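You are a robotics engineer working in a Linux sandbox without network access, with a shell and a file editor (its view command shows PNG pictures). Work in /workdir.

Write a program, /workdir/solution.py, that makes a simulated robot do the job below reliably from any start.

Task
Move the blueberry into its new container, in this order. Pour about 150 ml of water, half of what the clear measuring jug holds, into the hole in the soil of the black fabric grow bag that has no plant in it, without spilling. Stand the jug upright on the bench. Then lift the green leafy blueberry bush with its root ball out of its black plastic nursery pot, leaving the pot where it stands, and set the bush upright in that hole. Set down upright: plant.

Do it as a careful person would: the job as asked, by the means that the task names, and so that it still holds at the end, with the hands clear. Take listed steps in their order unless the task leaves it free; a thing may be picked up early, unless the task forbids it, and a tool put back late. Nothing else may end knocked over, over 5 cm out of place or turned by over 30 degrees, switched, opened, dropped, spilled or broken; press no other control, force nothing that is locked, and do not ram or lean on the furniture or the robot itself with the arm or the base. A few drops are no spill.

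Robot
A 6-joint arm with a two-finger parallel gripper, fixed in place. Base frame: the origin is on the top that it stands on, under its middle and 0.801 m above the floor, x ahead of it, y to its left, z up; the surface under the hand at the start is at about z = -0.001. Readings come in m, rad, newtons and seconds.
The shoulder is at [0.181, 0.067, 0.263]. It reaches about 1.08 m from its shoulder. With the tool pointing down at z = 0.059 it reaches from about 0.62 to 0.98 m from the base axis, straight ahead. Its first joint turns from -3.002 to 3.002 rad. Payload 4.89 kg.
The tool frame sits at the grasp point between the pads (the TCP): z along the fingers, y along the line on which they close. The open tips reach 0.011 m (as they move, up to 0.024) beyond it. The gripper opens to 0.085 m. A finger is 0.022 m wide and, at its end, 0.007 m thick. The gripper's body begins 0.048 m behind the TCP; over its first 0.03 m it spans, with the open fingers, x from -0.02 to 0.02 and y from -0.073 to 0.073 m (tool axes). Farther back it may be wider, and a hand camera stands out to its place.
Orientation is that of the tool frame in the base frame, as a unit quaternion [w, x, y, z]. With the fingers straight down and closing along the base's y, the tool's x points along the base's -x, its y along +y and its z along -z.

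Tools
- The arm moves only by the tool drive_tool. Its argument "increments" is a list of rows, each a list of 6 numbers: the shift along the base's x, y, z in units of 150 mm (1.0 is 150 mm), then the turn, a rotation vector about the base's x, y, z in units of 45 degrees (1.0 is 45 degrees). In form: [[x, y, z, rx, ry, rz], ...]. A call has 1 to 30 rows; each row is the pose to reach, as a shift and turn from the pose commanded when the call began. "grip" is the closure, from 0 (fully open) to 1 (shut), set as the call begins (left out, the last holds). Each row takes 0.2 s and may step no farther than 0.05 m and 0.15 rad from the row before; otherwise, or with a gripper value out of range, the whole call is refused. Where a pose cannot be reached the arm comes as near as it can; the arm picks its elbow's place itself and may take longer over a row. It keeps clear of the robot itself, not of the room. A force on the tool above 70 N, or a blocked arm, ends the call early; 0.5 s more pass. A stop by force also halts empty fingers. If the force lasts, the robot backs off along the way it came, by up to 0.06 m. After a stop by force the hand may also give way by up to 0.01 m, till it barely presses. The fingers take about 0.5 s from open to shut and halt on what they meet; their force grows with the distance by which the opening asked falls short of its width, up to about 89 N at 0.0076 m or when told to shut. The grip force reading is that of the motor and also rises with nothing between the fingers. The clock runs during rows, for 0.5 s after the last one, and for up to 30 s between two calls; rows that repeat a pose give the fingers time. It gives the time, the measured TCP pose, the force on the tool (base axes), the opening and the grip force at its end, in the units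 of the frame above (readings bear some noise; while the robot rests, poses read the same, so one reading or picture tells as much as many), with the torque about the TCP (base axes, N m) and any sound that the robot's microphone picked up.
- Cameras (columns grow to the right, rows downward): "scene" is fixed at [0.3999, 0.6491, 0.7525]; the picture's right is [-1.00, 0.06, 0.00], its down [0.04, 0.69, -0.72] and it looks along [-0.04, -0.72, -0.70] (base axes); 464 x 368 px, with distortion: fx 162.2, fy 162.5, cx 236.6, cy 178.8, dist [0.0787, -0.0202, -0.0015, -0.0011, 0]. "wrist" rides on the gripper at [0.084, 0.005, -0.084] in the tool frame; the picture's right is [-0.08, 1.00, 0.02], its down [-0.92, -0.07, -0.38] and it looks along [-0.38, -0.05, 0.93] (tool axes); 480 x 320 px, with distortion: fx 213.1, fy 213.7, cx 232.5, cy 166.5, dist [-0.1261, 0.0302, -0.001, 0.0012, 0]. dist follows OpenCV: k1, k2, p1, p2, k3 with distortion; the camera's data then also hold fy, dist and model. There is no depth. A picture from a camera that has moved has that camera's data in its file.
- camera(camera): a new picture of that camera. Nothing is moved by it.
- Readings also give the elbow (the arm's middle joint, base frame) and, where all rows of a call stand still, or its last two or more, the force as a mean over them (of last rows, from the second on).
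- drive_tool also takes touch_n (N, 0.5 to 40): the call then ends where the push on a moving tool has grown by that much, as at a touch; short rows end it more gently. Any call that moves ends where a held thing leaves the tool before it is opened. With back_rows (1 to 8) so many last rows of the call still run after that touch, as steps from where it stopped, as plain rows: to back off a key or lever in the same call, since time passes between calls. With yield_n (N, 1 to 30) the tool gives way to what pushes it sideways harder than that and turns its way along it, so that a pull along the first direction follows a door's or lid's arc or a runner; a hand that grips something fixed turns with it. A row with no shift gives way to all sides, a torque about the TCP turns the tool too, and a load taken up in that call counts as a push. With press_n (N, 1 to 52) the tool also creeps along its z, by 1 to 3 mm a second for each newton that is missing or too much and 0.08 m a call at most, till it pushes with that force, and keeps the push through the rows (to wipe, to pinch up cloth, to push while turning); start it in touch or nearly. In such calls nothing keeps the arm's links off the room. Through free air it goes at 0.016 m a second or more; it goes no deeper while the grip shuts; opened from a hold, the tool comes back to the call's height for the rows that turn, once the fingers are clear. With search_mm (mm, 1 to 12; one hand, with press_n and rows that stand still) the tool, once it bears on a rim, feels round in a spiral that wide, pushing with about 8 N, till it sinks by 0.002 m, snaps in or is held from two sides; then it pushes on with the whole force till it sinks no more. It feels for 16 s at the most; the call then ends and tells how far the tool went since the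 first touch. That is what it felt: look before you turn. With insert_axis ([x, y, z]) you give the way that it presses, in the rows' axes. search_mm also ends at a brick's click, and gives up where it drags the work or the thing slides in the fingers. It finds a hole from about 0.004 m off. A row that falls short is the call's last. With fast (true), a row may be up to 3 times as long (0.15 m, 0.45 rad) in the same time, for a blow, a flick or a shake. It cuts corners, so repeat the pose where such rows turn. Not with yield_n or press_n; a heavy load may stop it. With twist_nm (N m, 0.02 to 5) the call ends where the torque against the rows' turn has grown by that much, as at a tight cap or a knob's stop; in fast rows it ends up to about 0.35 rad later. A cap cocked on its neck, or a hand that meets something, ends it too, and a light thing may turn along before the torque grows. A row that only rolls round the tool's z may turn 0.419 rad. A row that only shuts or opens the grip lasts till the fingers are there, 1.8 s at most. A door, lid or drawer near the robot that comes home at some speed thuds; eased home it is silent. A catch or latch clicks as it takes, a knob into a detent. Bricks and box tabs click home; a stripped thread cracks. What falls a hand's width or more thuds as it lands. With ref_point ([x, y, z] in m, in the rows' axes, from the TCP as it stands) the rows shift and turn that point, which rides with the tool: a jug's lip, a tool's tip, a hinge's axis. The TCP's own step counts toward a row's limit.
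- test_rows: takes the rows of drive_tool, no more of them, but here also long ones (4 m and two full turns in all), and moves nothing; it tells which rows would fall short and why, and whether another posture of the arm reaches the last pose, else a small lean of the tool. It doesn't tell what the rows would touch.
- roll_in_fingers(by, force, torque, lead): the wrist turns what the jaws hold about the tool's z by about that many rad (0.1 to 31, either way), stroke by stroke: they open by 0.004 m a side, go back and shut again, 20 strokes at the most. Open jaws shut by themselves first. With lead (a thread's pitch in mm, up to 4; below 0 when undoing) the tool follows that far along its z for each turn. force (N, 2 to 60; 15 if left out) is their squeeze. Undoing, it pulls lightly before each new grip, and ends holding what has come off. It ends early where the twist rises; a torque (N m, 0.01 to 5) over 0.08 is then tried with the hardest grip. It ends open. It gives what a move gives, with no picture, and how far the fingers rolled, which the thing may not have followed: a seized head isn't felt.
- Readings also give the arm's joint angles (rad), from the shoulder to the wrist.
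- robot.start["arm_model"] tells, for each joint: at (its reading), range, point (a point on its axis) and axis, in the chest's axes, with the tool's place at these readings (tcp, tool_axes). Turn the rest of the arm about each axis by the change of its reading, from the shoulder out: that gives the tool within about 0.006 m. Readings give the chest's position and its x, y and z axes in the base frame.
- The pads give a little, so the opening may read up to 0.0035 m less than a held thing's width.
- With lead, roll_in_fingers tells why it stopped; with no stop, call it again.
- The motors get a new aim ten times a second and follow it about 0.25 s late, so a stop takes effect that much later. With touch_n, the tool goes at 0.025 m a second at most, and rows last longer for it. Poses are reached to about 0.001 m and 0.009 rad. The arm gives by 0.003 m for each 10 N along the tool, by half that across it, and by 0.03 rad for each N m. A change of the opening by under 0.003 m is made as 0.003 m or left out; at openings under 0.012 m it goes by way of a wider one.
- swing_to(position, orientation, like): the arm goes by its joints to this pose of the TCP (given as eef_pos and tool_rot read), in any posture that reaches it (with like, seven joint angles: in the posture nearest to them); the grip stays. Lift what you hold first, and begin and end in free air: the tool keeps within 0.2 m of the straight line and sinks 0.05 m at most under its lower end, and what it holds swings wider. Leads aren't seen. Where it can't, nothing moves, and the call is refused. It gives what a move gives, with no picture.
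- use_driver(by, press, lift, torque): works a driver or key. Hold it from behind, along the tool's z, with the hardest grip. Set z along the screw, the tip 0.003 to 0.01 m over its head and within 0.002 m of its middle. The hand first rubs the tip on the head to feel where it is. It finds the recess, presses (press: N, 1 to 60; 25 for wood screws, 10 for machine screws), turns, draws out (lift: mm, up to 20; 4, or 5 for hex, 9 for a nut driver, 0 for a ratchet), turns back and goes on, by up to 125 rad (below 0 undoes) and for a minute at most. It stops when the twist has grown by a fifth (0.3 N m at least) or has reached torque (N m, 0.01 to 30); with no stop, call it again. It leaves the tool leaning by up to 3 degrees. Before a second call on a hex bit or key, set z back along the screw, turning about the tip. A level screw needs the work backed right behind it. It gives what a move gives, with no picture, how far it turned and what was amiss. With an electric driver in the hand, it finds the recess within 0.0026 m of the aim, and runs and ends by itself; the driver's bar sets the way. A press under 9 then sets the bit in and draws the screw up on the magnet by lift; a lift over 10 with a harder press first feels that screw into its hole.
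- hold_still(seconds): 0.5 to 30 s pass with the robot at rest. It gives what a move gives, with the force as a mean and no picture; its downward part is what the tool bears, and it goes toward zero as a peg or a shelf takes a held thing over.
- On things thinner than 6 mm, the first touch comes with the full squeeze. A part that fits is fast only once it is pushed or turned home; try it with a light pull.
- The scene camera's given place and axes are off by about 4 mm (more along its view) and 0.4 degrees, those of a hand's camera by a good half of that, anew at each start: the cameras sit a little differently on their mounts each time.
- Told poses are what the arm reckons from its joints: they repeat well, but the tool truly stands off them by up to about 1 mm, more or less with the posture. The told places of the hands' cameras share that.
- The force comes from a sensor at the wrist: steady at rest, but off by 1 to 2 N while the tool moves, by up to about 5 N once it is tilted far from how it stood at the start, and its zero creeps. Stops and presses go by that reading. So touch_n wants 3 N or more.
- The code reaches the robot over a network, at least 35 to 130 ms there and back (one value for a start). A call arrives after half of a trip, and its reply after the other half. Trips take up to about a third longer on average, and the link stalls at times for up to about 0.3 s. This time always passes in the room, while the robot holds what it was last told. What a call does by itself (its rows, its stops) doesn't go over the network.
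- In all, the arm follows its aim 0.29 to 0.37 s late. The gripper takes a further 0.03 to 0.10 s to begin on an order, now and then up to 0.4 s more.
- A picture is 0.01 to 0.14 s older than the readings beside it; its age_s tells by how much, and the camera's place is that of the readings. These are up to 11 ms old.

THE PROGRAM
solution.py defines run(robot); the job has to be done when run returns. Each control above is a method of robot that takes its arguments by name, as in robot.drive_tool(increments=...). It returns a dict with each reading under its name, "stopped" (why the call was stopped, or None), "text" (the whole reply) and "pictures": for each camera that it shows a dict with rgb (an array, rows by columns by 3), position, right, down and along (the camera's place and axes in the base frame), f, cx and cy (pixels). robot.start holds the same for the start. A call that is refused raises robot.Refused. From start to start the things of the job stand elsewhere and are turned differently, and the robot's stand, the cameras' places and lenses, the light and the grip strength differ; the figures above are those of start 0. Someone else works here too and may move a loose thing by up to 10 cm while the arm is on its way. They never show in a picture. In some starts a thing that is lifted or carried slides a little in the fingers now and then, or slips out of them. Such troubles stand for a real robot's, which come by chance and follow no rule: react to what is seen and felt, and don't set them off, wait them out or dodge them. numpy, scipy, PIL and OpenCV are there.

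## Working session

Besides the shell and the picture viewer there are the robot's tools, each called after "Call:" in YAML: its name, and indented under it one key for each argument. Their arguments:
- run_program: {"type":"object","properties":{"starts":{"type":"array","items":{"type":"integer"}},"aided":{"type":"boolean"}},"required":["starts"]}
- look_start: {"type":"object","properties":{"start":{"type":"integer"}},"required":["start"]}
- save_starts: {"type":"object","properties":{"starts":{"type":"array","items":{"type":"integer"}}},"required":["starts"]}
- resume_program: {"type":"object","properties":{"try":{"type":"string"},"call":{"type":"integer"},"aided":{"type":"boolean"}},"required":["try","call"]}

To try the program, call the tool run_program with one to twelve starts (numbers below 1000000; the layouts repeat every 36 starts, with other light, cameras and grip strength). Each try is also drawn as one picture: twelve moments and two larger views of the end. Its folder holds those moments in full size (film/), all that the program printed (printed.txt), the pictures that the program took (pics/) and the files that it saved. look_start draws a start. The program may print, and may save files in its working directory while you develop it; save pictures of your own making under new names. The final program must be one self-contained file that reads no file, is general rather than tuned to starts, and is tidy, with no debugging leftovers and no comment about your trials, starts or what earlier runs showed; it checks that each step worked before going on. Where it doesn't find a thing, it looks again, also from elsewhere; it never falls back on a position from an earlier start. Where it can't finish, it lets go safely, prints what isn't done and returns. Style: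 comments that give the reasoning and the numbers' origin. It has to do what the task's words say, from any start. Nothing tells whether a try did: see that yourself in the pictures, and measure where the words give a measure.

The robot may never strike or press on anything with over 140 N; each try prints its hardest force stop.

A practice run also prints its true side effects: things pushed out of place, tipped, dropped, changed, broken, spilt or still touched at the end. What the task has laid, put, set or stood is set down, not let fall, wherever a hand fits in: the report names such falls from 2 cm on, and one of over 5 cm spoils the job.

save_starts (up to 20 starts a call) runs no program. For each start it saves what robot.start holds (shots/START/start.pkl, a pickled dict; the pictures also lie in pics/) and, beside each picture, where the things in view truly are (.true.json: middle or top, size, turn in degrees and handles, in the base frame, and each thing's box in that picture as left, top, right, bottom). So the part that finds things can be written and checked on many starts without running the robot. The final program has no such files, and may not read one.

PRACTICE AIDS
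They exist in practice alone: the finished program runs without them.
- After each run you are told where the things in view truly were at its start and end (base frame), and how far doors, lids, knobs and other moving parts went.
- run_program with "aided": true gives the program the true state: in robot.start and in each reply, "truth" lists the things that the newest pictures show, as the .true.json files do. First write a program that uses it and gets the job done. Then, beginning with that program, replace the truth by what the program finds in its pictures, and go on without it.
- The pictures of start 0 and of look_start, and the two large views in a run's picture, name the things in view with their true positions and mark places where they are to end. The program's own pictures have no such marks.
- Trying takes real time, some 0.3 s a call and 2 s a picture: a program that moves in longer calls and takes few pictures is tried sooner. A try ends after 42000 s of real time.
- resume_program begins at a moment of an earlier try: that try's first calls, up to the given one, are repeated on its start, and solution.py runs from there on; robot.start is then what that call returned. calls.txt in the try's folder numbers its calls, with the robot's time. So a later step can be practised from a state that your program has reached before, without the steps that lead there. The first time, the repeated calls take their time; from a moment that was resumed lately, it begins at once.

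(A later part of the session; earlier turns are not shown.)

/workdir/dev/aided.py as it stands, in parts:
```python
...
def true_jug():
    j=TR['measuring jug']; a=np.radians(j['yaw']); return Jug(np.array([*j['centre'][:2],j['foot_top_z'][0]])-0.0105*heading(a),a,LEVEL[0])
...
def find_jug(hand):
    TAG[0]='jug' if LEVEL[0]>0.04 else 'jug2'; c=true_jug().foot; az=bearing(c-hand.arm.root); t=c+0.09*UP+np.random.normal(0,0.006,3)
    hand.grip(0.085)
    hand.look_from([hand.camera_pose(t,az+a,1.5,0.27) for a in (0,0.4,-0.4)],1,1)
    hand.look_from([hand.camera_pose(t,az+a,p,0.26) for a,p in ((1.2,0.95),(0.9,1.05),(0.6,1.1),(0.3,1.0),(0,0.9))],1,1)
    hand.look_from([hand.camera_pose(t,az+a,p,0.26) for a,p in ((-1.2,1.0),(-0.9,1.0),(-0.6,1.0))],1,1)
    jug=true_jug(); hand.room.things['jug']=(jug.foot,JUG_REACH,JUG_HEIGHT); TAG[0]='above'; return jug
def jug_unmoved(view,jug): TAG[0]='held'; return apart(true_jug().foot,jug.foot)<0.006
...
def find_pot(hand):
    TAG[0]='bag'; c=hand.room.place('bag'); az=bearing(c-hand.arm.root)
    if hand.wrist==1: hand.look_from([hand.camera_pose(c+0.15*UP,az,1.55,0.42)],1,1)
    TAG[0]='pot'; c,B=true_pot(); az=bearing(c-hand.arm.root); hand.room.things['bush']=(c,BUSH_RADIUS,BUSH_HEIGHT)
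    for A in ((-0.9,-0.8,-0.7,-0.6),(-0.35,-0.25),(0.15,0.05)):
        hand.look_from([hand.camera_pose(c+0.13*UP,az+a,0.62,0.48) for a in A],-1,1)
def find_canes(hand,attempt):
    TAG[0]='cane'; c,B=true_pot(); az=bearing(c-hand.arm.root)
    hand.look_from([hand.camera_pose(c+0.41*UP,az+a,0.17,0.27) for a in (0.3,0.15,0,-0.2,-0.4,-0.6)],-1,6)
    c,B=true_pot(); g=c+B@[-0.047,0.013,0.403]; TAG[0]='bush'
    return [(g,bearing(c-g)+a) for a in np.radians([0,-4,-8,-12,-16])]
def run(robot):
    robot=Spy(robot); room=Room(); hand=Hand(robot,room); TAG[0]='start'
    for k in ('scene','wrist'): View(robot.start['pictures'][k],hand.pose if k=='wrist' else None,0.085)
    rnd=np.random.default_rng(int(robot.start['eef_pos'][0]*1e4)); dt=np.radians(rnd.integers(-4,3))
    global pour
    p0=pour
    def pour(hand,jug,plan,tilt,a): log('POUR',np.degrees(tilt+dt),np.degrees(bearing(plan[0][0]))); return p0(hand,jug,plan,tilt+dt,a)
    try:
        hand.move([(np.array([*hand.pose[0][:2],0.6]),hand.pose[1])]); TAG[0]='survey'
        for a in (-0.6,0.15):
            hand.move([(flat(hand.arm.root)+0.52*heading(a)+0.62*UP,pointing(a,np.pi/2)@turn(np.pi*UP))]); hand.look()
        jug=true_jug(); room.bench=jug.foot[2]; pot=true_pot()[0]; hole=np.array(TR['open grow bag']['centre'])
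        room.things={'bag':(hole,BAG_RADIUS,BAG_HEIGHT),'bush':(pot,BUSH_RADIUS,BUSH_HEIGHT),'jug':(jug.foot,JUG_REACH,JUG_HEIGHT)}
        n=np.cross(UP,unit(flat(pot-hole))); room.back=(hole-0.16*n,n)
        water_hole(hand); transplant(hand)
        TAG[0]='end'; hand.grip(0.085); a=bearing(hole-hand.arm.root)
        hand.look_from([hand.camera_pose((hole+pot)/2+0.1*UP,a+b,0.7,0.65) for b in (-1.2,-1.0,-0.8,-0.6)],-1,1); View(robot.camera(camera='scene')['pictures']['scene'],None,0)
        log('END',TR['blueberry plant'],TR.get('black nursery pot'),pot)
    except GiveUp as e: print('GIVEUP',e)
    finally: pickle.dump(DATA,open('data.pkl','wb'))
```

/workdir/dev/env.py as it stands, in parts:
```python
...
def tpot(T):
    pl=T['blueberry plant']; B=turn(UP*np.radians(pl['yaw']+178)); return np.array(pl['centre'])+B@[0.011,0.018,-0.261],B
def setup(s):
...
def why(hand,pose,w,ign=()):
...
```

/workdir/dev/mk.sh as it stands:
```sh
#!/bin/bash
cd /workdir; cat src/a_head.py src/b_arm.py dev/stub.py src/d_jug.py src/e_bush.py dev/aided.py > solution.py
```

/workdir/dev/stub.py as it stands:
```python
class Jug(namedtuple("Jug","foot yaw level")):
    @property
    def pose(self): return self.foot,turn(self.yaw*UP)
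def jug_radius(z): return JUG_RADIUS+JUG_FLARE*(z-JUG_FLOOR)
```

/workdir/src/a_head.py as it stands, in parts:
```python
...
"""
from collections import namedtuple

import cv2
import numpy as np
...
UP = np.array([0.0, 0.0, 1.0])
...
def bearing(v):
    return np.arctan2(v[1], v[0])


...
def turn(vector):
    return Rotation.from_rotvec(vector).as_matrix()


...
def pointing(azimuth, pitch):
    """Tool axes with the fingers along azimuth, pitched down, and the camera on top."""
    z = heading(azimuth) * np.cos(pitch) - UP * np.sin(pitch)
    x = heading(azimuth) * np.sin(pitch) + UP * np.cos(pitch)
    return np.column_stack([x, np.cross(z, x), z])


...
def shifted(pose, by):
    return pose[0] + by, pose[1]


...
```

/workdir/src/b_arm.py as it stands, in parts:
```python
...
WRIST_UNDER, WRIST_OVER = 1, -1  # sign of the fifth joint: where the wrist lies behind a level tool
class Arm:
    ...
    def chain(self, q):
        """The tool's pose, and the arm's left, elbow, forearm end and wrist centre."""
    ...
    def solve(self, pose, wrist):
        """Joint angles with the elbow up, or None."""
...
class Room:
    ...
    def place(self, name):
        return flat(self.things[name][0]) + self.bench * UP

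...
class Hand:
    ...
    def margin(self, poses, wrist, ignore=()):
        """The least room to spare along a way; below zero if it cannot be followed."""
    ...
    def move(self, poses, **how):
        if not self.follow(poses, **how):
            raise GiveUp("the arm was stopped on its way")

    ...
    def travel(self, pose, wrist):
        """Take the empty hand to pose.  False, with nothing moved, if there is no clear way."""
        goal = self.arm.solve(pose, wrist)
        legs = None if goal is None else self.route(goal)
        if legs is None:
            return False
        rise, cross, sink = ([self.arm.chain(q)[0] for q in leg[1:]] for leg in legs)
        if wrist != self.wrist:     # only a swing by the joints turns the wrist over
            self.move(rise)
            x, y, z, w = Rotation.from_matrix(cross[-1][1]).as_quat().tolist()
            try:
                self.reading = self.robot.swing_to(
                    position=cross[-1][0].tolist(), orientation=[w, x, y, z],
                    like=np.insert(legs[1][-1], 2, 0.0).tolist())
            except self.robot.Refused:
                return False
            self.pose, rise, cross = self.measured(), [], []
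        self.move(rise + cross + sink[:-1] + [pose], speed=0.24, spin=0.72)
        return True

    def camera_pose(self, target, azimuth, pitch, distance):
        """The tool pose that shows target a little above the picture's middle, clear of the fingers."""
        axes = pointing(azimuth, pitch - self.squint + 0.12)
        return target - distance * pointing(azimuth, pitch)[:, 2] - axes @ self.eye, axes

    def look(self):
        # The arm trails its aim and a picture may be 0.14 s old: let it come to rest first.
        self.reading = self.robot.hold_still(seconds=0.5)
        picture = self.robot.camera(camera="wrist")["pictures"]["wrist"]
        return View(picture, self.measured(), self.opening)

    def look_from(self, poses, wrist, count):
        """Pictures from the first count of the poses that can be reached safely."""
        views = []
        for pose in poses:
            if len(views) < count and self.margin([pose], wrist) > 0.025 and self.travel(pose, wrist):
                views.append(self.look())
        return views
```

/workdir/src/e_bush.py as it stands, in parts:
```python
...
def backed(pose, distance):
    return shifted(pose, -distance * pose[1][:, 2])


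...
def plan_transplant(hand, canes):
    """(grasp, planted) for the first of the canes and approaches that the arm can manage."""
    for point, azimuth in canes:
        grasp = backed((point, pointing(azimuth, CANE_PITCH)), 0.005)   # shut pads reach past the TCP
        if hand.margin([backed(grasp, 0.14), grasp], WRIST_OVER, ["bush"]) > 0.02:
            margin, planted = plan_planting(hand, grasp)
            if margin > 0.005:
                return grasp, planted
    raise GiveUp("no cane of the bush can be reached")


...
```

```bash
cd /workdir && python - <<'E'
import re
s=open('dev/aided.py').read()
s=s.replace("""    for A in ((-0.9,-0.8,-0.7,-0.6),(-0.35,-0.25),(0.15,0.05)):
        hand.look_from([hand.camera_pose(c+0.13*UP,az+a,0.62,0.48) for a in A],-1,1)""","""    for A in (((-0.8,0.85),(-0.7,0.8),(-0.6,0.75)),((-0.45,0.62),(-0.4,0.7)),((0.15,0.75),(0.05,0.75))):
        hand.look_from([hand.camera_pose(c+0.13*UP,az+a,p,0.47) for a,p in A],-1,1)""")
s=s.replace("az+a,0.17,0.27) for a in (0.3,0.15,0,-0.2,-0.4,-0.6)],-1,6)","az+a,0.2,0.315) for a in (0.3,0.16,0.03,-0.13,-0.27,-0.42,-0.55)],-1,7)")
open('dev/aided.py','w').write(s)
s=open('src/e_bush.py').read()
s=s.replace("backed(grasp, 0.14)","backed(grasp, 0.16)")
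open('src/e_bush.py','w').write(s)
E
dev/mk.sh; python dev/fake.py $(seq 0 35)
cat > dev/t9.py <<'E'
exec(open('/workdir/dev/env.py').read())
for s in range(0,36,2):
    hand,T=setup(s); c=hand.room.place('jug'); az=bearing(c-hand.arm.root)
    print(s,c[:2],why(hand,hand.camera_pose(c+0.09*UP,az,1.5,0.27),1),'|',*[why(hand,hand.camera_pose(c+0.09*UP,az+a,1.0,0.26),1) for a in (1.5,1.2,0.9,0.6,0.3,0,-0.3,-0.6,-0.9,-1.2,-1.5)])
E
python dev/t9.py
```

```text
GIVEUP no clear way to the bush
0 149 1.0 start2 survey2 jug2 above1 held1 jug23 bag1 pot3 cane7
GIVEUP no clear way to the bush
1 160 1.1 start2 survey2 jug2 above1 held1 jug22 bag1 pot3 cane7
GIVEUP no clear way to the bush
2 160 1.0 start2 survey2 jug2 above1 held1 jug23 bag1 pot3 cane7
GIVEUP the jug could not be held and poured
3 529 2.0 start2 survey2 jug23 above10
GIVEUP no clear way to the bush
4 155 1.0 start2 survey2 jug2 above1 held1 jug23 bag1 pot3 cane7
GIVEUP no clear way to the bush
5 143 1.0 start2 survey2 jug3 above1 held1 jug22 bag1 pot3 cane7
GIVEUP no clear way to the bush
6 165 1.0 start2 survey2 jug3 above1 held1 jug23 bag1 pot3 cane7
GIVEUP no clear way to the bush
7 159 1.0 start2 survey2 jug3 above1 held1 jug23 bag1 pot3 cane7
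GIVEUP the jug could not be held and poured
8 238 2.4 start2 survey2 jug2 above10
GIVEUP no clear way to the bush
9 141 1.0 start2 survey2 jug2 above1 held1 jug21 bag1 pot3 cane7
GIVEUP no clear way to the bush
10 113 0.9 start2 survey2 jug1 above1 held1 jug21 bag1 pot3 cane6
GIVEUP no clear way to the bush
11 149 1.0 start2 survey2 jug3 above1 held1 jug22 bag1 pot3 cane7
GIVEUP no clear way to the bush
12 157 1.0 start2 survey2 jug3 above1 held1 jug23 bag1 pot3 cane6
GIVEUP no clear way to the bush
13 142 1.0 start2 survey2 jug2 above1 held1 jug21 bag1 pot3 cane7
GIVEUP no clear way to the bush
14 149 1.0 start2 survey2 jug1 above1 held1 jug22 bag1 pot3 cane7
GIVEUP no clear way to the bush
15 171 1.0 start2 survey2 jug3 above1 held1 jug23 bag1 pot3 cane6
GIVEUP no clear way to the bush
16 160 1.0 start2 survey2 jug3 above1 held1 jug23 bag1 pot3 cane7
GIVEUP no clear way to the bush
17 156 1.1 start2 survey2 jug2 above1 held1 jug22 bag1 pot3 cane6
GIVEUP no clear way to the bush
18 161 1.0 start2 survey2 jug3 above1 held1 jug23 bag1 pot3 cane7
GIVEUP no clear way to the bush
19 152 1.0 start2 survey2 jug2 above1 held1 jug22 bag1 pot3 cane7
GIVEUP no clear way to the bush
20 142 1.0 start2 survey2 jug3 above1 held1 jug22 pot3 cane7
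GIVEUP no clear way to the bush
21 164 1.1 start2 survey2 jug3 above1 held1 jug23 bag1 pot3 cane7
GIVEUP no clear way to the bush
22 161 1.1 start2 survey2 jug2 above1 held1 jug22 bag1 pot3 cane7
GIVEUP no clear way to the bush
23 168 1.0 start2 survey2 jug3 above1 held1 jug23 bag1 pot3 cane6
GIVEUP no clear way to the bush
24 158 1.1 start2 survey2 jug2 above1 held1 jug22 bag1 pot3 cane7
GIVEUP no clear way to the bush
25 163 1.0 start2 survey2 jug3 above1 held1 jug23 bag1 pot3 cane6
GIVEUP no clear way to the bush
26 144 1.0 start2 survey2 jug2 above1 held1 jug23 bag1 pot3 cane7
GIVEUP no clear way to the bush
27 163 1.0 start2 survey2 jug3 above1 held1 jug23 bag1 pot3 cane7
GIVEUP no clear way to the bush
28 151 1.0 start2 survey2 jug2 above1 held1 jug22 bag1 pot3 cane6
GIVEUP no clear way to the bush
29 156 1.0 start2 survey2 jug2 above1 held1 jug22 bag1 pot3 cane7
GIVEUP no clear way to the bush
30 162 1.1 start2 survey2 jug3 above1 held1 jug23 bag1 pot3 cane7
GIVEUP no clear way to the bush
31 134 1.0 start2 survey2 jug2 above1 held1 jug21 bag1 pot3 cane7
GIVEUP no clear way to the bush
32 150 1.0 start2 survey2 jug1 above1 held1 jug21 bag1 pot3 cane7
GIVEUP no clear way to the bush
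33 155 1.0 start2 survey2 jug2 above1 held1 jug22 bag1 pot2 cane7
GIVEUP the jug could not be held and poured
34 538 2.5 start2 survey2 jug30 above10
GIVEUP no clear way to the bush
35 160 1.0 start2 survey2 jug3 above1 held1 jug23 bag1 pot3 cane7
0 [0.801 0.128] e  43  | B -69  B -13  j  31  g  22  g  -2  g   7  j  31  j  31  j  31  j  31  j  31 
2 [0.716 0.026] e  54  | B  -9  j  32  g  -5  g   0  g  19  j  32  e  25  j  32  j  32  j  32  j  32 
4 [ 0.866 -0.053] e  40  | B-123  B-139  B -47  g  24  g   2  g  -6  g  16  j  32  j  32  j  32  j  32 
6 [0.917 0.156] e  38  |    X   B -45  B  32  g  13  g  -6  g  25  e  30  j  34  j  34  e  34  e  32 
8 [ 0.987 -0.196] B -41  |    X   B-187  B-191  B-101  g -24  g -31  g  15  j  25  j  25  j  25     X  
10 [0.518 0.379] e  60  | g -20  g -58  g -58  g -58  g  -9  j  26  e  20  j  26  j  26  e  16  e  23 
12 [0.812 0.163] e  42  | B -67  B -12  j  29  g  16  g  -6  g -15  j  29  j  29  j  29  j  29  j  29 
14 [ 0.724 -0.204] e  47  | B-137  B -59  g -35  g -52  g -52  g -26  g -28  g  23  j  31  e  22  e  25 
16 [0.817 0.032] e  42  | B-141  B -95  B -24  g  11  g -12  g -22  g  26  j  29  j  29  e  28  e  28 
18 [0.862 0.006] e  41  | B-118  B -39  B  10  g  20  g  -1  g -10  e  31  j  35  j  35  j  35  j  35 
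20 [0.918 0.004] e  36  | B-158  B-135  B -67  g   5  g -14  g -22  g  25  j  32  j  32  e  28  e  27 
22 [ 0.69  -0.149] e  51  | B-106  B -17  g -50  g -50  g -45  g -25  g -10  j  32  j  32  e  21  e  25 
24 [0.722 0.014] e  53  | B -78  g   3  g -40  g -40  g   0  g  18  e  25  j  36  j  36  j  36  j  36 
26 [0.707 0.02 ] e  52  | B -62  B -15  g  22  g  11  g  -2  g   0  e  27  j  28  j  28  j  28  j  28 
28 [0.67  0.095] e  57  | B -76  g -14  g -49  g -49  g -31  g   3  g  20  j  32  j  32  e  26  e  31 
30 [ 0.87  -0.089] e  40  | B-100  B -62  B  17  g   5  g -16  g -22  j  28  j  28  j  28  e  27  e  27 
32 [ 0.933 -0.044] B  22  |    X   B-138  B-138  B -42  g -19  g -27  j  27  j  27  j  27  j  27  j  27 
34 [ 1.033 -0.063] e  33  |    X   B-115  B -37  g  17  g   3  e  30  j  32  j  32  j  32  j  32     X  
```

```bash
cd /workdir && cat > dev/t9.py <<'E'
exec(open('/workdir/dev/env.py').read())
for s in (0,1):
    hand,T=setup(s); c,B=tpot(T); az=bearing(c-hand.arm.root);g=c+B@[-0.047,0.013,0.403]
    grasp,planted=plan_transplant(hand,[(g,bearing(c-g)+a) for a in np.radians([0,-4,-8,-12,-16])])
    a=hand.arm.solve(hand.camera_pose(c+0.41*UP,az-0.55,0.2,0.315),-1); b=hand.arm.solve(backed(grasp,0.16),-1); print(a,b)
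    print(*[why(hand,hand.arm.chain(q)[0],-1) for q in np.linspace(a,b,15)])
E
python dev/t9.py
```

```text
[-0.276  0.183  1.942  0.653 -2.398 -0.073] [-1.33  -0.039  2.26   0.892 -0.523  0.211]
e  40  B  19  B   0  B -18  B -31  B -41  B -46  B -46  B -42  B -35  B -25  B -12  B   2  B  19  B  37 
[-0.423  0.29   1.854  0.825 -2.315 -0.172] [-1.312  0.151  2.069  0.872 -0.575  0.187]
B  35  B  15  B  -2  B -17  B -29  B -37  B -42  B -42  B -39  B -33  B -23  B -11  B   2  B  19  g  37 
```

```bash
cd /workdir && python - <<'E'
s=open('src/b_arm.py').read()
s=s.replace('''        goal = self.arm.solve(pose, wrist)
        legs = None''','''        if wrist == self.wrist:
            for lift in (0.0, 0.05, 0.15):
                way = [self.pose, shifted(self.pose, lift * UP), shifted(pose, lift * UP), pose]
                if self.margin(way, wrist) > 0.02:
                    self.move(way[1:], speed=0.24, spin=0.72)
                    return True
        goal = self.arm.solve(pose, wrist)
        legs = None''')
i=s.index('    def look_from')
s=s[:i]+'''    def look_at(self, target, sights, wrist):
        """A picture for each sight: (azimuth from the arm's bearing, pitch, distance).

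        Where something is in the way, the camera stands higher; failing that, it is left out."""
        views, outward = [], bearing(target - self.arm.root)
        for azimuth, pitch, distance in sights:
            for k in range(6):
                pose = self.camera_pose(target, outward + azimuth * (1 - 0.08 * k),
                                        min(pitch + 0.06 * k, 1.55), distance + 0.03 * k)
                if self.margin([pose], wrist) > 0.025 and self.travel(pose, wrist):
                    views.append(self.look())
                    break
        return views


'''
open('src/b_arm.py','w').write(s)
s=open('dev/aided.py').read()
a=s.index("    hand.look_from([hand.camera_pose(t,az+a,1.5"); b=s.index("    jug=true_jug(); hand.room.things['jug']")
s=s[:a]+"    hand.look_at(t,[(-1.2,0.95,0.27),(-0.3,0.9,0.28),(0.7,1.0,0.27),(0,1.5,0.27)],1)\n"+s[b:]
s=s.replace("hand.look_from([hand.camera_pose(c+0.15*UP,az,1.55,0.42)],1,1)","hand.look_at(c+0.15*UP,[(0,1.55,0.45)],1)")
a=s.index("    for A in (((-0.8"); b=s.index("def find_canes")
s=s[:a]+"    hand.look_at(c+0.13*UP,[(0.15,0.75,0.47),(-0.4,0.62,0.48),(-0.7,0.78,0.47)],-1)\n"+s[b:]
s=s.replace("hand.look_from([hand.camera_pose(c+0.41*UP,az+a,0.2,0.315) for a in (0.3,0.16,0.03,-0.13,-0.27,-0.42,-0.55)],-1,7)","hand.look_at(c+0.41*UP,[(a,0.2,0.315) for a in np.linspace(-0.55,0.3,7)],-1)")
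s=s.replace("hand.look_from([hand.camera_pose((hole+pot)/2+0.1*UP,a+b,0.7,0.65) for b in (-1.2,-1.0,-0.8,-0.6)],-1,1)","hand.look_at((hole+pot)/2+0.1*UP,[(-1.0,0.7,0.65)],-1)")
open('dev/aided.py','w').write(s)
E
dev/mk.sh; python dev/fake.py $(seq 0 35)
```

```text
0 220 1.1 start2 survey2 jug4 above1 held1 jug24 bag1 pot3 cane7 bush1 end2
1 200 1.1 start2 survey2 jug4 above1 held1 jug24 bag1 pot3 cane7 bush1 end1
2 208 1.1 start2 survey2 jug4 above1 held1 jug23 bag1 pot3 cane7 bush1 end2
GIVEUP the jug could not be held and poured
3 576 2.4 start2 survey2 jug44 above10
4 218 1.1 start2 survey2 jug4 above1 held1 jug24 bag1 pot3 cane7 bush1 end2
5 185 1.1 start2 survey2 jug3 above1 held1 jug23 bag1 pot3 cane7 bush1 end1
6 220 1.1 start2 survey2 jug4 above1 held1 jug24 bag1 pot3 cane7 bush1 end2
7 216 1.2 start2 survey2 jug4 above1 held1 jug24 bag1 pot3 cane7 bush1 end2
GIVEUP the jug could not be held and poured
8 447 3.3 start2 survey2 jug18 above10
9 185 1.1 start2 survey2 jug2 above1 held1 jug22 bag1 pot3 cane7 bush1 end1
10 184 1.0 start2 survey2 jug3 above1 held1 jug23 bag1 pot3 cane7 bush1 end1
11 224 1.1 start2 survey2 jug4 above1 held1 jug24 bag1 pot3 cane7 bush1 end2
12 215 1.1 start2 survey2 jug4 above1 held1 jug24 bag1 pot3 cane7 bush1 end2
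13 222 1.1 start2 survey2 jug4 above1 held1 jug24 bag1 pot3 cane7 bush1 end2
14 185 1.1 start2 survey2 jug3 above1 held1 jug23 bag1 pot3 cane7 bush1 end1
15 192 1.0 start2 survey2 jug3 above1 held1 jug23 bag1 pot3 cane7 bush1 end1
16 217 1.2 start2 survey2 jug4 above1 held1 jug24 bag1 pot3 cane7 bush1 end2
17 212 1.1 start2 survey2 jug3 above1 held1 jug24 bag1 pot3 cane7 bush1 end2
18 215 1.1 start2 survey2 jug4 above1 held1 jug24 bag1 pot3 cane7 bush1 end2
GIVEUP no clear way to the bush
19 94 1.3 start2 survey2 jug2 above1 held1 jug22
20 218 1.1 start2 survey2 jug4 above1 held1 jug24 bag1 pot3 cane7 bush1 end2
21 223 1.2 start2 survey2 jug4 above1 held1 jug24 bag1 pot3 cane7 bush1 end2
22 192 1.1 start2 survey2 jug3 above1 held1 jug23 bag1 pot3 cane7 bush1 end1
23 223 1.1 start2 survey2 jug4 above1 held1 jug24 bag1 pot3 cane7 bush1 end2
24 221 1.1 start2 survey2 jug4 above1 held1 jug24 bag1 pot3 cane7 bush1 end2
25 191 1.0 start2 survey2 jug3 above1 held1 jug23 bag1 pot3 cane7 bush1 end1
26 220 1.1 start2 survey2 jug4 above1 held1 jug24 bag1 pot3 cane7 bush1 end2
27 221 1.1 start2 survey2 jug4 above1 held1 jug24 bag1 pot3 cane7 bush1 end2
28 203 1.1 start2 survey2 jug3 above1 held1 jug23 bag1 pot3 cane7 bush1 end2
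29 208 1.1 start2 survey2 jug3 above1 held1 jug23 bag1 pot3 cane7 bush1 end2
30 220 1.1 start2 survey2 jug4 above1 held1 jug24 bag1 pot3 cane7 bush1 end2
31 204 1.1 start2 survey2 jug3 above1 held1 jug23 bag1 pot3 cane7 bush1 end2
32 205 1.0 start2 survey2 jug3 above1 held1 jug22 bag1 pot3 cane7 bush1 end2
33 196 1.0 start2 survey2 jug2 above1 held1 jug23 bag1 pot3 cane7 bush1 end1
GIVEUP the jug could not be held and poured
34 578 2.7 start2 survey2 jug44 above10
35 206 1.1 start2 survey2 jug3 above1 held1 jug23 bag1 pot3 cane7 bush1 end2
```

```bash
cd /workdir && python - <<'E'
s=open('src/b_arm.py').read()
a=s.index('    def camera_pose'); b=s.index('    def look(self)')
s=s[:a]+'''    def camera_pose(self, target, azimuth, pitch, distance, wrist):
        """The tool pose that shows target a little off the picture's middle, clear of the fingers."""
        axes = pointing(azimuth, pitch + wrist * (self.squint - 0.12))
        if wrist == WRIST_UNDER:        # upside down, or the last joint would be at its end
            axes = axes @ turn(np.pi * UP)
        return target - distance * pointing(azimuth, pitch)[:, 2] - axes @ self.eye, axes

'''+s[b:]
s=s.replace("distance + 0.03 * k)","distance + 0.03 * k, wrist)")
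open('src/b_arm.py','w').write(s)
s=open('dev/aided.py').read()
s=s.replace("[(-1.2,0.95,0.27),(-0.3,0.9,0.28),(0.7,1.0,0.27),(0,1.5,0.27)]","[(0,1.3,0.28),(1.1,0.9,0.27),(-0.1,0.7,0.27),(-1.3,0.85,0.27)]").replace("[(0,1.55,0.45)]","[(0,1.45,0.45)]")
s=s.replace("[(-1.0,0.7,0.65)]","[(-0.8,0.75,0.6)]")
open('dev/aided.py','w').write(s)
E
dev/mk.sh; python dev/fake.py $(seq 0 35)
```

```text
0 181 1.0 start2 survey2 jug4 above1 held1 jug24 bag1 pot3 cane7 bush1 end2
1 164 1.0 start2 survey2 jug3 above1 held1 jug23 bag1 pot3 cane7 bush1 end1
2 179 0.9 start2 survey2 jug4 above1 held1 jug24 bag1 pot3 cane7 bush1 end2
GIVEUP the jug could not be held and poured
3 376 1.8 start2 survey2 jug33 above10
4 185 1.0 start2 survey2 jug4 above1 held1 jug24 bag1 pot3 cane7 bush1 end2
5 179 1.0 start2 survey2 jug4 above1 held1 jug24 bag1 pot3 cane7 bush1 end2
6 185 1.0 start2 survey2 jug4 above1 held1 jug23 bag1 pot3 cane7 bush1 end2
7 179 0.9 start2 survey2 jug4 above1 held1 jug24 bag1 pot3 cane7 bush1 end2
GIVEUP the jug could not be held and poured
8 319 2.7 start2 survey2 jug10 above10
9 170 1.0 start2 survey2 jug2 above1 held1 jug22 bag1 pot3 cane7 bush1 end2
10 171 0.9 start2 survey2 jug4 above1 held1 jug24 bag1 pot3 cane7 bush1 end1
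11 181 1.0 start2 survey2 jug3 above1 held1 jug23 bag1 pot3 cane7 bush1 end2
12 182 1.0 start2 survey2 jug4 above1 held1 jug24 bag1 pot3 cane7 bush1 end2
13 193 1.0 start2 survey2 jug4 above1 held1 jug24 bag1 pot3 cane7 bush1 end2
14 182 1.0 start2 survey2 jug4 above1 held1 jug24 bag1 pot3 cane7 bush1 end2
15 177 0.9 start2 survey2 jug4 above1 held1 jug24 bag1 pot3 cane7 bush1 end1
16 181 1.0 start2 survey2 jug4 above1 held1 jug24 bag1 pot3 cane7 bush1 end2
17 188 1.0 start2 survey2 jug4 above1 held1 jug24 bag1 pot3 cane7 bush1 end2
18 181 1.0 start2 survey2 jug4 above1 held1 jug24 bag1 pot3 cane7 bush1 end2
19 179 1.0 start2 survey2 jug4 above1 held1 jug24 bag1 pot3 cane7 bush1 end2
20 189 1.1 start2 survey2 jug4 above1 held1 jug24 bag1 pot3 cane7 bush1 end2
21 191 1.1 start2 survey2 jug4 above1 held1 jug24 bag1 pot3 cane7 bush1 end2
22 195 1.1 start2 survey2 jug4 above1 held1 jug24 bag1 pot3 cane7 bush1 end2
23 173 0.9 start2 survey2 jug3 above1 held1 jug23 bag1 pot3 cane7 bush1 end1
24 187 1.0 start2 survey2 jug4 above1 held1 jug24 bag1 pot3 cane7 bush1 end2
25 173 0.9 start2 survey2 jug4 above1 held1 jug24 bag1 pot3 cane7 bush1 end1
26 189 1.0 start2 survey2 jug4 above1 held1 jug24 bag1 pot3 cane7 bush1 end2
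27 184 1.0 start2 survey2 jug4 above1 held1 jug24 bag1 pot3 cane7 bush1 end2
28 180 1.0 start2 survey2 jug4 above1 held1 jug24 bag1 pot3 cane7 bush1 end2
29 188 1.1 start2 survey2 jug4 above1 held1 jug24 bag1 pot3 cane7 bush1 end2
30 179 1.0 start2 survey2 jug4 above1 held1 jug24 bag1 pot3 cane7 bush1 end1
31 179 1.0 start2 survey2 jug4 above1 held1 jug24 bag1 pot3 cane7 bush1 end2
32 185 1.0 start2 survey2 jug3 above1 held1 jug23 bag1 pot3 cane7 bush1 end2
33 174 1.0 start2 survey2 jug2 above1 held1 jug22 bag1 pot3 cane7 bush1 end2
GIVEUP the jug could not be held and poured
34 297 2.0 start2 survey2 jug11 above10
35 186 1.0 start2 survey2 jug4 above1 held1 jug24 bag1 pot3 cane7 bush1 end2
```

```bash
cd /workdir && cat > dev/t9.py <<'E'
exec(open('/workdir/dev/env.py').read())
for s in (1,3,8,9,33,34):
    hand,T=setup(s); c=hand.room.place('jug'); az=bearing(c-hand.arm.root)
    print(s,c[:2],hand.room.place('bush')[:2])
    for p in (1.3,1.1,0.9,0.7):
      print(' ',p,*[why(hand,hand.camera_pose(c+0.09*UP,az+a,p,0.27,1),1) for a in (1.2,0.9,0.6,0.3,0,-0.3,-0.6,-0.9,-1.2,-1.5)])
E
python dev/t9.py
```

```text
1 [ 0.937 -0.079] [ 0.724 -0.486]
  1.3 e  35  e  -9     X      X      X      X      X      X      X   e  24 
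  1.1 B  70  B  78  j  82  j  82  j  82  j  82  j  82  j  82  j  82  e  46 
  0.9 B   8  B  32  B  63  j  72  j  72  j  72  j  72  j  72  j  72  e  53 
  0.7 B -40  B   8  j  55  j  55  j  55  j  55  j  55  j  55  j  55  e  48 
3 [ 0.961 -0.036] [ 0.723 -0.386]
  1.3    X      X      X      X      X      X      X      X      X      X  
  1.1 B  -7  B  -4  B   6  B  24  B  44  B  66  B  87  j  98  e  77     X  
  0.9 B -79  B -61  B -27  B  11  B  51  j  87  j  87  j  87  j  87  e  -7 
  0.7 B-121  B -86  B -26  B  26  j  71  j  71  j  71  j  71  j  71     X  
8 [ 0.987 -0.196] [ 0.748 -0.398]
  1.3    X      X      X      X      X      X      X      X      X      X  
  1.1    X      X      X   B -77  B -62  B -46     X      X      X      X  
  0.9    X   B-100  B-109  B -79  B -49  B -20  B   6  B  30     X      X  
  0.7 B-122  B-114  B -74  B -40  B  -9  B  20  B  52  j  64  e  58     X  
9 [ 0.85  -0.076] [ 0.761 -0.335]
  1.3 B -16  B -21  B -26  B -33  B -39  B -45  B -50  B -53  B -54  B -53 
  1.1 B -55  B -41  B -26  B -13  B  -3  B   4  B  10  B  12  B  13  B  10 
  0.9 B -76  B -44  B   1  B  34  B  52  B  64  B  72  j  74  j  74  j  74 
  0.7 B-121  B -73  B  -9  B  42  j  58  j  58  j  58  j  58  j  58  j  58 
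33 [ 0.95  -0.206] [ 0.659 -0.452]
  1.3    X      X      X      X      X      X      X      X      X      X  
  1.1 B -35  B -29  B -20  B  -9  B   3  B  16  B  27  B  37     X      X  
  0.9 B -88  B -92  B -66  B -34  B  -1  B  30  B  60  j  75  j  75     X  
  0.7 B-119  B-124  B -71  B -24  B  18  j  58  j  58  j  58  j  58     X  
34 [ 1.033 -0.063] [ 0.77  -0.487]
  1.3    X      X      X      X      X      X      X      X      X      X  
  1.1    X      X      X      X      X      X      X      X      X      X  
  0.9    X   B  23  B  55  j  83  j  83  j  83  j  83  e  52     X      X  
  0.7    X   B -15  B  37  j  67  j  67  j  67  j  67  j  67     X      X  
```

```bash
cd /workdir && python - <<'E'
s=open('src/b_arm.py').read()
i=s.index('    def look_at')
s=s[:i]+'''    def look_at(self, target, sights, wrist):
        """A picture for each sight: (azimuth from the arm's bearing, pitch, distance).

        Where the arm cannot stand so, it takes the nearest sight that it can, if any."""
        nudges = sorted(product(np.arange(-0.6, 0.7, 0.1), np.arange(-0.4, 0.3, 0.08)),
                        key=np.linalg.norm)
        views, outward = [], bearing(target - self.arm.root)
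        for azimuth, pitch, distance in sights:
            for aside, steeper in nudges:
                pose = self.camera_pose(target, outward + azimuth + aside, pitch + steeper, distance, wrist)
                if self.margin([pose], wrist) > 0.025 and self.travel(pose, wrist):
                    views.append(self.look())
                    break
        return views


'''
open('src/b_arm.py','w').write(s)
s=open('src/a_head.py').read()
s=s.replace("from collections import namedtuple\n","from collections import namedtuple\nfrom itertools import product\n")
open('src/a_head.py','w').write(s)
s=open('dev/aided.py').read()
s=s.replace("[(0,1.3,0.28),(1.1,0.9,0.27),(-0.1,0.7,0.27),(-1.3,0.85,0.27)]","[(1.0,0.9,0.26),(-0.1,0.65,0.25),(-1.2,0.8,0.25),(-0.2,1.2,0.27)]")
open('dev/aided.py','w').write(s)
E
dev/mk.sh; python dev/fake.py $(seq 0 35) | awk '{printf "%s; ",$0}' | sed 's/start2 survey2 //g; s/above1 held1 //g'
```

```text
0 189 1.0 jug4 jug24 bag1 pot3 cane7 bush1 end2; 1 174 1.0 jug4 jug24 bag1 pot3 cane7 bush1 end2; 2 173 0.9 jug4 jug24 bag1 pot3 cane7 bush1 end2; GIVEUP the jug could not be held and poured; 3 372 2.0 jug44 above10; 4 188 1.0 jug4 jug24 bag1 pot3 cane7 bush1 end2; 5 175 0.9 jug4 jug24 bag1 pot3 cane7 bush1 end2; 6 177 0.9 jug4 jug24 bag1 pot3 cane7 bush1 end2; 7 181 0.9 jug4 jug24 bag1 pot3 cane7 bush1 end2; GIVEUP the jug could not be held and poured; 8 380 3.2 jug33 above10; 9 171 1.0 jug4 jug24 bag1 pot3 cane7 bush1 end2; 10 177 0.9 jug4 jug24 bag1 pot3 cane7 bush1 end2; 11 184 0.9 jug4 jug24 bag1 pot3 cane7 bush1 end2; 12 178 0.9 jug4 jug24 bag1 pot3 cane7 bush1 end2; 13 180 0.9 jug4 jug24 bag1 pot3 cane7 bush1 end2; 14 174 0.9 jug4 jug24 bag1 pot3 cane7 bush1 end2; 15 184 0.9 jug4 jug24 bag1 pot3 cane7 bush1 end2; 16 190 0.9 jug4 jug24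 bag1 pot3 cane7 bush1 end2; 17 189 0.9 jug4 jug24 bag1 pot3 cane7 bush1 end2; 18 191 0.9 jug4 jug24 bag1 pot3 cane7 bush1 end2; 19 183 0.9 jug4 jug24 bag1 pot3 cane7 bush1 end2; 20 178 1.0 jug4 jug24 bag1 pot3 cane7 bush1 end2; 21 191 1.0 jug4 jug24 bag1 pot3 cane7 bush1 end2; 22 180 0.9 jug4 jug24 bag1 pot3 cane7 bush1 end2; 23 192 0.9 jug4 jug24 bag1 pot3 cane7 bush1 end2; 24 189 0.9 jug4 jug24 bag1 pot3 cane7 bush1 end2; 25 174 0.9 jug4 jug24 bag1 pot3 cane7 bush1 end2; 26 196 0.9 jug4 jug24 bag1 pot3 cane7 bush1 end2; 27 184 0.9 jug4 jug24 bag1 pot3 cane7 bush1 end2; 28 177 0.9 jug4 jug24 bag1 pot3 cane7 bush1 end2; 29 184 0.9 jug4 jug24 bag1 pot3 cane7 bush1 end2; 30 175 0.9 jug4 jug24 bag1 pot3 cane7 bush1 end2; 31 180 0.9 jug4 jug24 bag1 pot3 cane7 bush1 end2; 32 195 1.0 jug3 jug24 bag1 pot3 cane7 bush1 end2; 33 175 1.0 jug3 jug23 bag1 pot3 cane7 bush1 end2; GIVEUP the jug could not be held and poured; 34 379 2.1 jug44 above10; 35 182 1.0 jug4 jug24 bag1 pot3 cane7 bush1 end2; 
```

```bash
cd /workdir && dev/mk.sh && python -c "import ast;ast.parse(open('solution.py').read())" && ls runs | tail -5
```

```text
015_start0
015_start2
015_start7
016_start0
016_start2
```

Call:
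run_program:
  starts: [0,3,10]
  aided: true

```text
start 0: the program ran to its end; ended at 268 s after 163 calls; force stops 0; side effects: none; picture: runs/017_start0/film.png
truly, at the start (base frame, m): measuring jug middle [0.791, 0.129, 0.072], turned 176.0 degrees; open grow bag middle [0.355, -0.256, 0.076], turned -178.0 degrees; potting bench top [0.127, -0.35, -0.001], turned -178.0 degrees; blueberry plant middle [0.692, -0.417, 0.26], turned -178.0 degrees; planting hole top [0.355, -0.255, 0.04], turned -178.0 degrees; grow bag rim middle [0.354, -0.256, 0.193]
truly, at the end (base frame, m): measuring jug middle [0.789, 0.129, 0.072], turned 167.0 degrees; open grow bag middle [0.353, -0.254, 0.076], turned -177.0 degrees; potting bench top [0.127, -0.35, -0.001], turned -178.0 degrees; blueberry plant middle [0.332, -0.261, 0.3], turned 124.0 degrees
GIVEUP the arm was stopped on its way

start 3: the program ran to its end; ended at 278 s after 162 calls; force stops 0; side effects: none; picture: runs/017_start3/film.png
truly, at the start (base frame, m): measuring jug middle [0.968, -0.043, 0.068], turned -45.0 degrees; open grow bag middle [0.378, -0.239, 0.072], turned -178.0 degrees; potting bench top [0.149, -0.329, -0.005], turned -178.0 degrees; blueberry plant middle [0.712, -0.404, 0.255], turned -178.0 degrees; planting hole top [0.378, -0.238, 0.036], turned -178.0 degrees; grow bag rim middle [0.377, -0.239, 0.188]
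truly, at the end (base frame, m): measuring jug middle [0.962, -0.054, 0.068], turned -95.0 degrees; open grow bag middle [0.378, -0.238, 0.072], turned -178.0 degrees; blueberry plant middle [0.351, -0.244, 0.295], turned 131.0 degrees; grow bag rim middle [0.377, -0.238, 0.188]
GIVEUP the arm was stopped on its way

start 10: the program ran to its end; ended at 312 s after 198 calls; force stops 0; side effects: nursery pot was pushed out of place; picture: runs/017_start10/film.png
truly, at the start (base frame, m): measuring jug middle [0.513, 0.388, 0.067], turned 117.0 degrees; open grow bag middle [0.534, 0.039, 0.071], turned -141.0 degrees; potting bench top [0.408, -0.173, -0.006], turned -141.0 degrees; blueberry plant middle [0.9, 0.11, 0.254], turned -141.0 degrees; planting hole top [0.534, 0.039, 0.034], turned -141.0 degrees; grow bag rim middle [0.533, 0.039, 0.187]; bottle cap middle [0.648, -0.374, 0.315], turned -169.0 degrees
truly, at the end (base frame, m): measuring jug middle [0.511, 0.391, 0.067], turned 112.0 degrees; open grow bag middle [0.529, 0.037, 0.071], turned -143.0 degrees; blueberry plant middle [0.513, 0.023, 0.294], turned 175.0 degrees; grow bag rim middle [0.528, 0.037, 0.187]
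GIVEUP the arm was stopped on its way
```

```bash
cd /workdir; tail -n 42 runs/017_start0/log.txt | cut -c1-210; echo; tail -n 4 runs/017_start3/log.txt | cut -c1-330
```

```text
   drive 181.9 [0.6509, -0.384, 0.4017] [-0.12, 1.45, 3.71] 0.0037 84.5 {'grip': 1.0} ([0.691, -0.417, 0.259], -178.0, 0)  
   drive 183.0 [0.6509, -0.384, 0.4017] [-0.16, 1.48, 3.66] 0.0037 84.5 {'grip': 0.974} ([0.691, -0.417, 0.259], -178.0, 0)  
   drive 185.5 [0.6509, -0.384, 0.4017] [-0.16, 0.88, 3.67] 0.02 0.1 {'grip': 0.765} ([0.691, -0.417, 0.259], -178.0, 0)  
   drive 187.0 [0.6508, -0.3839, 0.4017] [-0.24, 1.15, 3.67] 0.0037 50.4 {'grip': 0.974} ([0.691, -0.417, 0.259], -178.0, 0)  
   drive 188.1 [0.6508, -0.3839, 0.4017] [-0.29, 1.39, 3.58] 0.0037 50.7 {'grip': 1.0} ([0.691, -0.417, 0.259], -178.0, 0)  
   drive 189.2 [0.6508, -0.3839, 0.4017] [-0.32, 1.37, 3.57] 0.0037 50.7 {'grip': 0.974} ([0.691, -0.417, 0.259], -178.0, 0)  
   drive 190.5 [0.6508, -0.3839, 0.4017] [-0.25, 0.88, 3.63] 0.02 0.0 {'grip': 0.765} ([0.691, -0.417, 0.259], -178.0, 0)  
   drive 192.0 [0.6507, -0.3838, 0.4016] [-0.32, 1.08, 3.66] 0.0037 38.3 {'grip': 0.974} ([0.691, -0.417, 0.259], -178.0, 0)  
   drive 195.7 [0.7209, -0.4032, 0.4375] [-0.3, 1.2, -19.6] 0.0032 39.0 {} ([0.734, -0.429, 0.288], -178.0, 11)  
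   drive 201.3 [0.7203, -0.4039, 0.6219] [0.4, 1.1, -19.9] 0.0032 38.4 {} ([0.729, -0.433, 0.443], 162.0, 12)  
   drive 202.6 [0.7207, -0.4044, 0.6495] [1.1, 0.4, -19.8] 0.0032 38.5 {} ([0.727, -0.435, 0.471], 158.0, 11)  
   hold_ 205.2 [0.7201, -0.4043, 0.6499] [0.51, 0.55, -19.55] 0.0032 39.6 {} ([0.727, -0.435, 0.472], 158.0, 11)  
   hold_ 206.2 [0.7201, -0.4043, 0.6499] [0.5, 0.56, -19.53] 0.0032 39.0 {} ([0.727, -0.435, 0.472], 158.0, 11)  
   drive 211.0 [0.4787, -0.316, 0.7099] [1.8, 1.4, -19.2] 0.0037 39.1 {} ([0.476, -0.353, 0.531], 134.0, 11)  
   drive 213.5 [0.3619, -0.2731, 0.7101] [2.0, 1.1, -19.0] 0.0037 39.8 {} ([0.354, -0.31, 0.531], 124.0, 11)  
   hold_ 216.0 [0.3612, -0.2732, 0.7098] [1.5, 1.54, -18.83] 0.0037 39.6 {} ([0.353, -0.31, 0.531], 124.0, 11)  
   drive 218.3 [0.3615, -0.2728, 0.6202] [1.1, 1.8, -18.8] 0.0037 38.9 {} ([0.354, -0.309, 0.441], 124.0, 11)  
   hold_ 220.9 [0.3615, -0.2728, 0.6201] [1.01, 1.49, -18.68] 0.0037 39.7 {} ([0.354, -0.31, 0.441], 124.0, 11)  
   drive 226.8 [0.361, -0.272, 0.4969] [0.7, 1.8, -19.2] 0.0037 39.2 {'touch_n': 7.065} ([0.351, -0.305, 0.318], 124.0, 12) stopped in row 4: the force on the tool changed by as much a 
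   hold_ 228.3 [0.3608, -0.2725, 0.4965] [0.58, 2.55, -18.3] 0.0037 39.3 {} ([0.351, -0.306, 0.317], 124.0, 12)  
   drive 229.6 [0.361, -0.272, 0.4915] [1.0, 1.7, -17.8] 0.0037 39.6 {'touch_n': 7.065} ([0.35, -0.305, 0.312], 124.0, 12) stopped in row 1: the force on the tool changed by as much a 
   hold_ 231.1 [0.3608, -0.2729, 0.4912] [0.86, 2.1, -18.43] 0.0037 39.3 {} ([0.35, -0.305, 0.312], 124.0, 13)  
   drive 232.3 [0.361, -0.2717, 0.4888] [0.5, 2.5, -15.0] 0.0037 38.9 {'touch_n': 7.065} ([0.35, -0.304, 0.31], 124.0, 12) stopped in row 1: the force on the tool changed by as much a 
   hold_ 233.8 [0.3608, -0.2724, 0.4886] [0.03, 3.44, -13.44] 0.0037 39.2 {} ([0.35, -0.304, 0.309], 124.0, 13)  
   drive 235.3 [0.355, -0.2559, 0.4846] [0.6, 2.4, -11.5] 0.0037 39.1 {} ([0.348, -0.297, 0.307], 124.0, 9)  
   hold_ 236.4 [0.3551, -0.2559, 0.4845] [0.49, 2.29, -11.27] 0.0037 39.3 {} ([0.348, -0.297, 0.307], 124.0, 9)  
   drive 237.9 [0.3477, -0.2397, 0.4796] [0.8, 2.4, -2.9] 0.0037 38.9 {} ([0.344, -0.289, 0.304], 124.0, 7)  
   hold_ 238.9 [0.3476, -0.2397, 0.4793] [1.0, 2.42, -1.68] 0.0037 39.1 {} ([0.344, -0.289, 0.304], 124.0, 7)  
   drive 240.2 [0.3411, -0.2234, 0.475] [0.0, 2.8, 3.6] 0.0037 39.5 {} ([0.34, -0.28, 0.302], 124.0, 4)  
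   hold_ 241.2 [0.341, -0.223, 0.4748] [0.12, 3.17, 4.96] 0.0037 38.7 {} ([0.34, -0.28, 0.302], 124.0, 4)  
   drive 242.6 [0.3345, -0.2077, 0.4714] [0.9, 2.4, 4.0] 0.0037 38.6 {} ([0.336, -0.271, 0.3], 124.0, 2)  
   hold_ 243.6 [0.3344, -0.2078, 0.4715] [1.1, 2.17, 3.41] 0.0037 38.9 {} ([0.336, -0.271, 0.3], 124.0, 2)  
   drive 244.5 [0.3343, -0.2074, 0.4711] [0.6, 3.0, 7.0] 0.0037 39.4 {} ([0.336, -0.271, 0.3], 124.0, 2)  
   hold_ 245.5 [0.3343, -0.2074, 0.4711] [0.85, 2.87, 6.63] 0.0037 39.0 {} ([0.336, -0.271, 0.3], 124.0, 2)  
   drive 246.4 [0.3348, -0.2076, 0.4713] [0.4, 2.8, 5.0] 0.0037 39.0 {} ([0.337, -0.271, 0.3], 124.0, 2)  
   drive 249.7 [0.3353, -0.2067, 0.47] [0.92, 1.96, 3.36] 0.02 0.3 {'grip': 0.765} ([0.333, -0.262, 0.3], 123.0, 2)  
   drive 250.6 [0.3355, -0.2068, 0.4704] [1.07, 1.56, 3.99] 0.02 0.0 {} ([0.333, -0.262, 0.3], 123.0, 2)  
   drive 254.9 [0.301, -0.1252, 0.4589] [1.2, 1.2, 3.7] 0.02 0.0 {'touch_n': 3.5} ([0.332, -0.261, 0.3], 124.0, 1)  
   drive 258.8 [0.3193, 0.0771, 0.4588] [0.7, 0.7, 3.7] 0.02 0.0 {} ([0.332, -0.261, 0.3], 124.0, 1)  ["out of reach, approached as far as the arm can: row 16 (row 16: the arm would meet the robot's body; short
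   drive 260.3 [0.3193, 0.0771, 0.4587] [0.73, 0.54, 3.58] 0.0851 0.0 {'grip': 0.0} ([0.332, -0.261, 0.3], 124.0, 1)  
   drive 265.2 [0.3888, 0.0596, 0.8361] [1.3, 2.9, 3.9] 0.0851 0.2 {} ([0.332, -0.261, 0.3], 124.0, 1)  
   drive 267.7 [0.3683, 0.0302, 0.7886] [1.7, 2.5, 3.6] 0.0851 0.0 {} ([0.332, -0.261, 0.3], 124.0, 1)  ["out of reach, approached as far as the arm can: row 9 (row 9: the arm would meet the robot's body; short

   drive 268.6 [0.3549, -0.1908, 0.4372] [0.5, -1.2, -1.05] 0.02 0.0 {'grip': 0.765} ([0.352, -0.245, 0.295], 131.0, 1)  
   drive 269.5 [0.355, -0.1908, 0.4373] [0.47, -1.21, -1.2] 0.02 0.2 {} ([0.352, -0.245, 0.295], 131.0, 1)  
   drive 274.6 [0.3056, -0.0934, 0.4241] [0.4, -1.4, -1.2] 0.02 0.0 {'touch_n': 3.5} ([0.351, -0.244, 0.295], 131.0, 1)  
   drive 277.6 [0.3168, 0.0524, 0.4246] [1.3, -2.4, 0.4] 0.02 0.0 {} ([0.351, -0.244, 0.295], 131.0, 1)  ["out of reach, approached as far as the arm can: row 12 (row 12: the arm would meet the robot's body; short by "]
```

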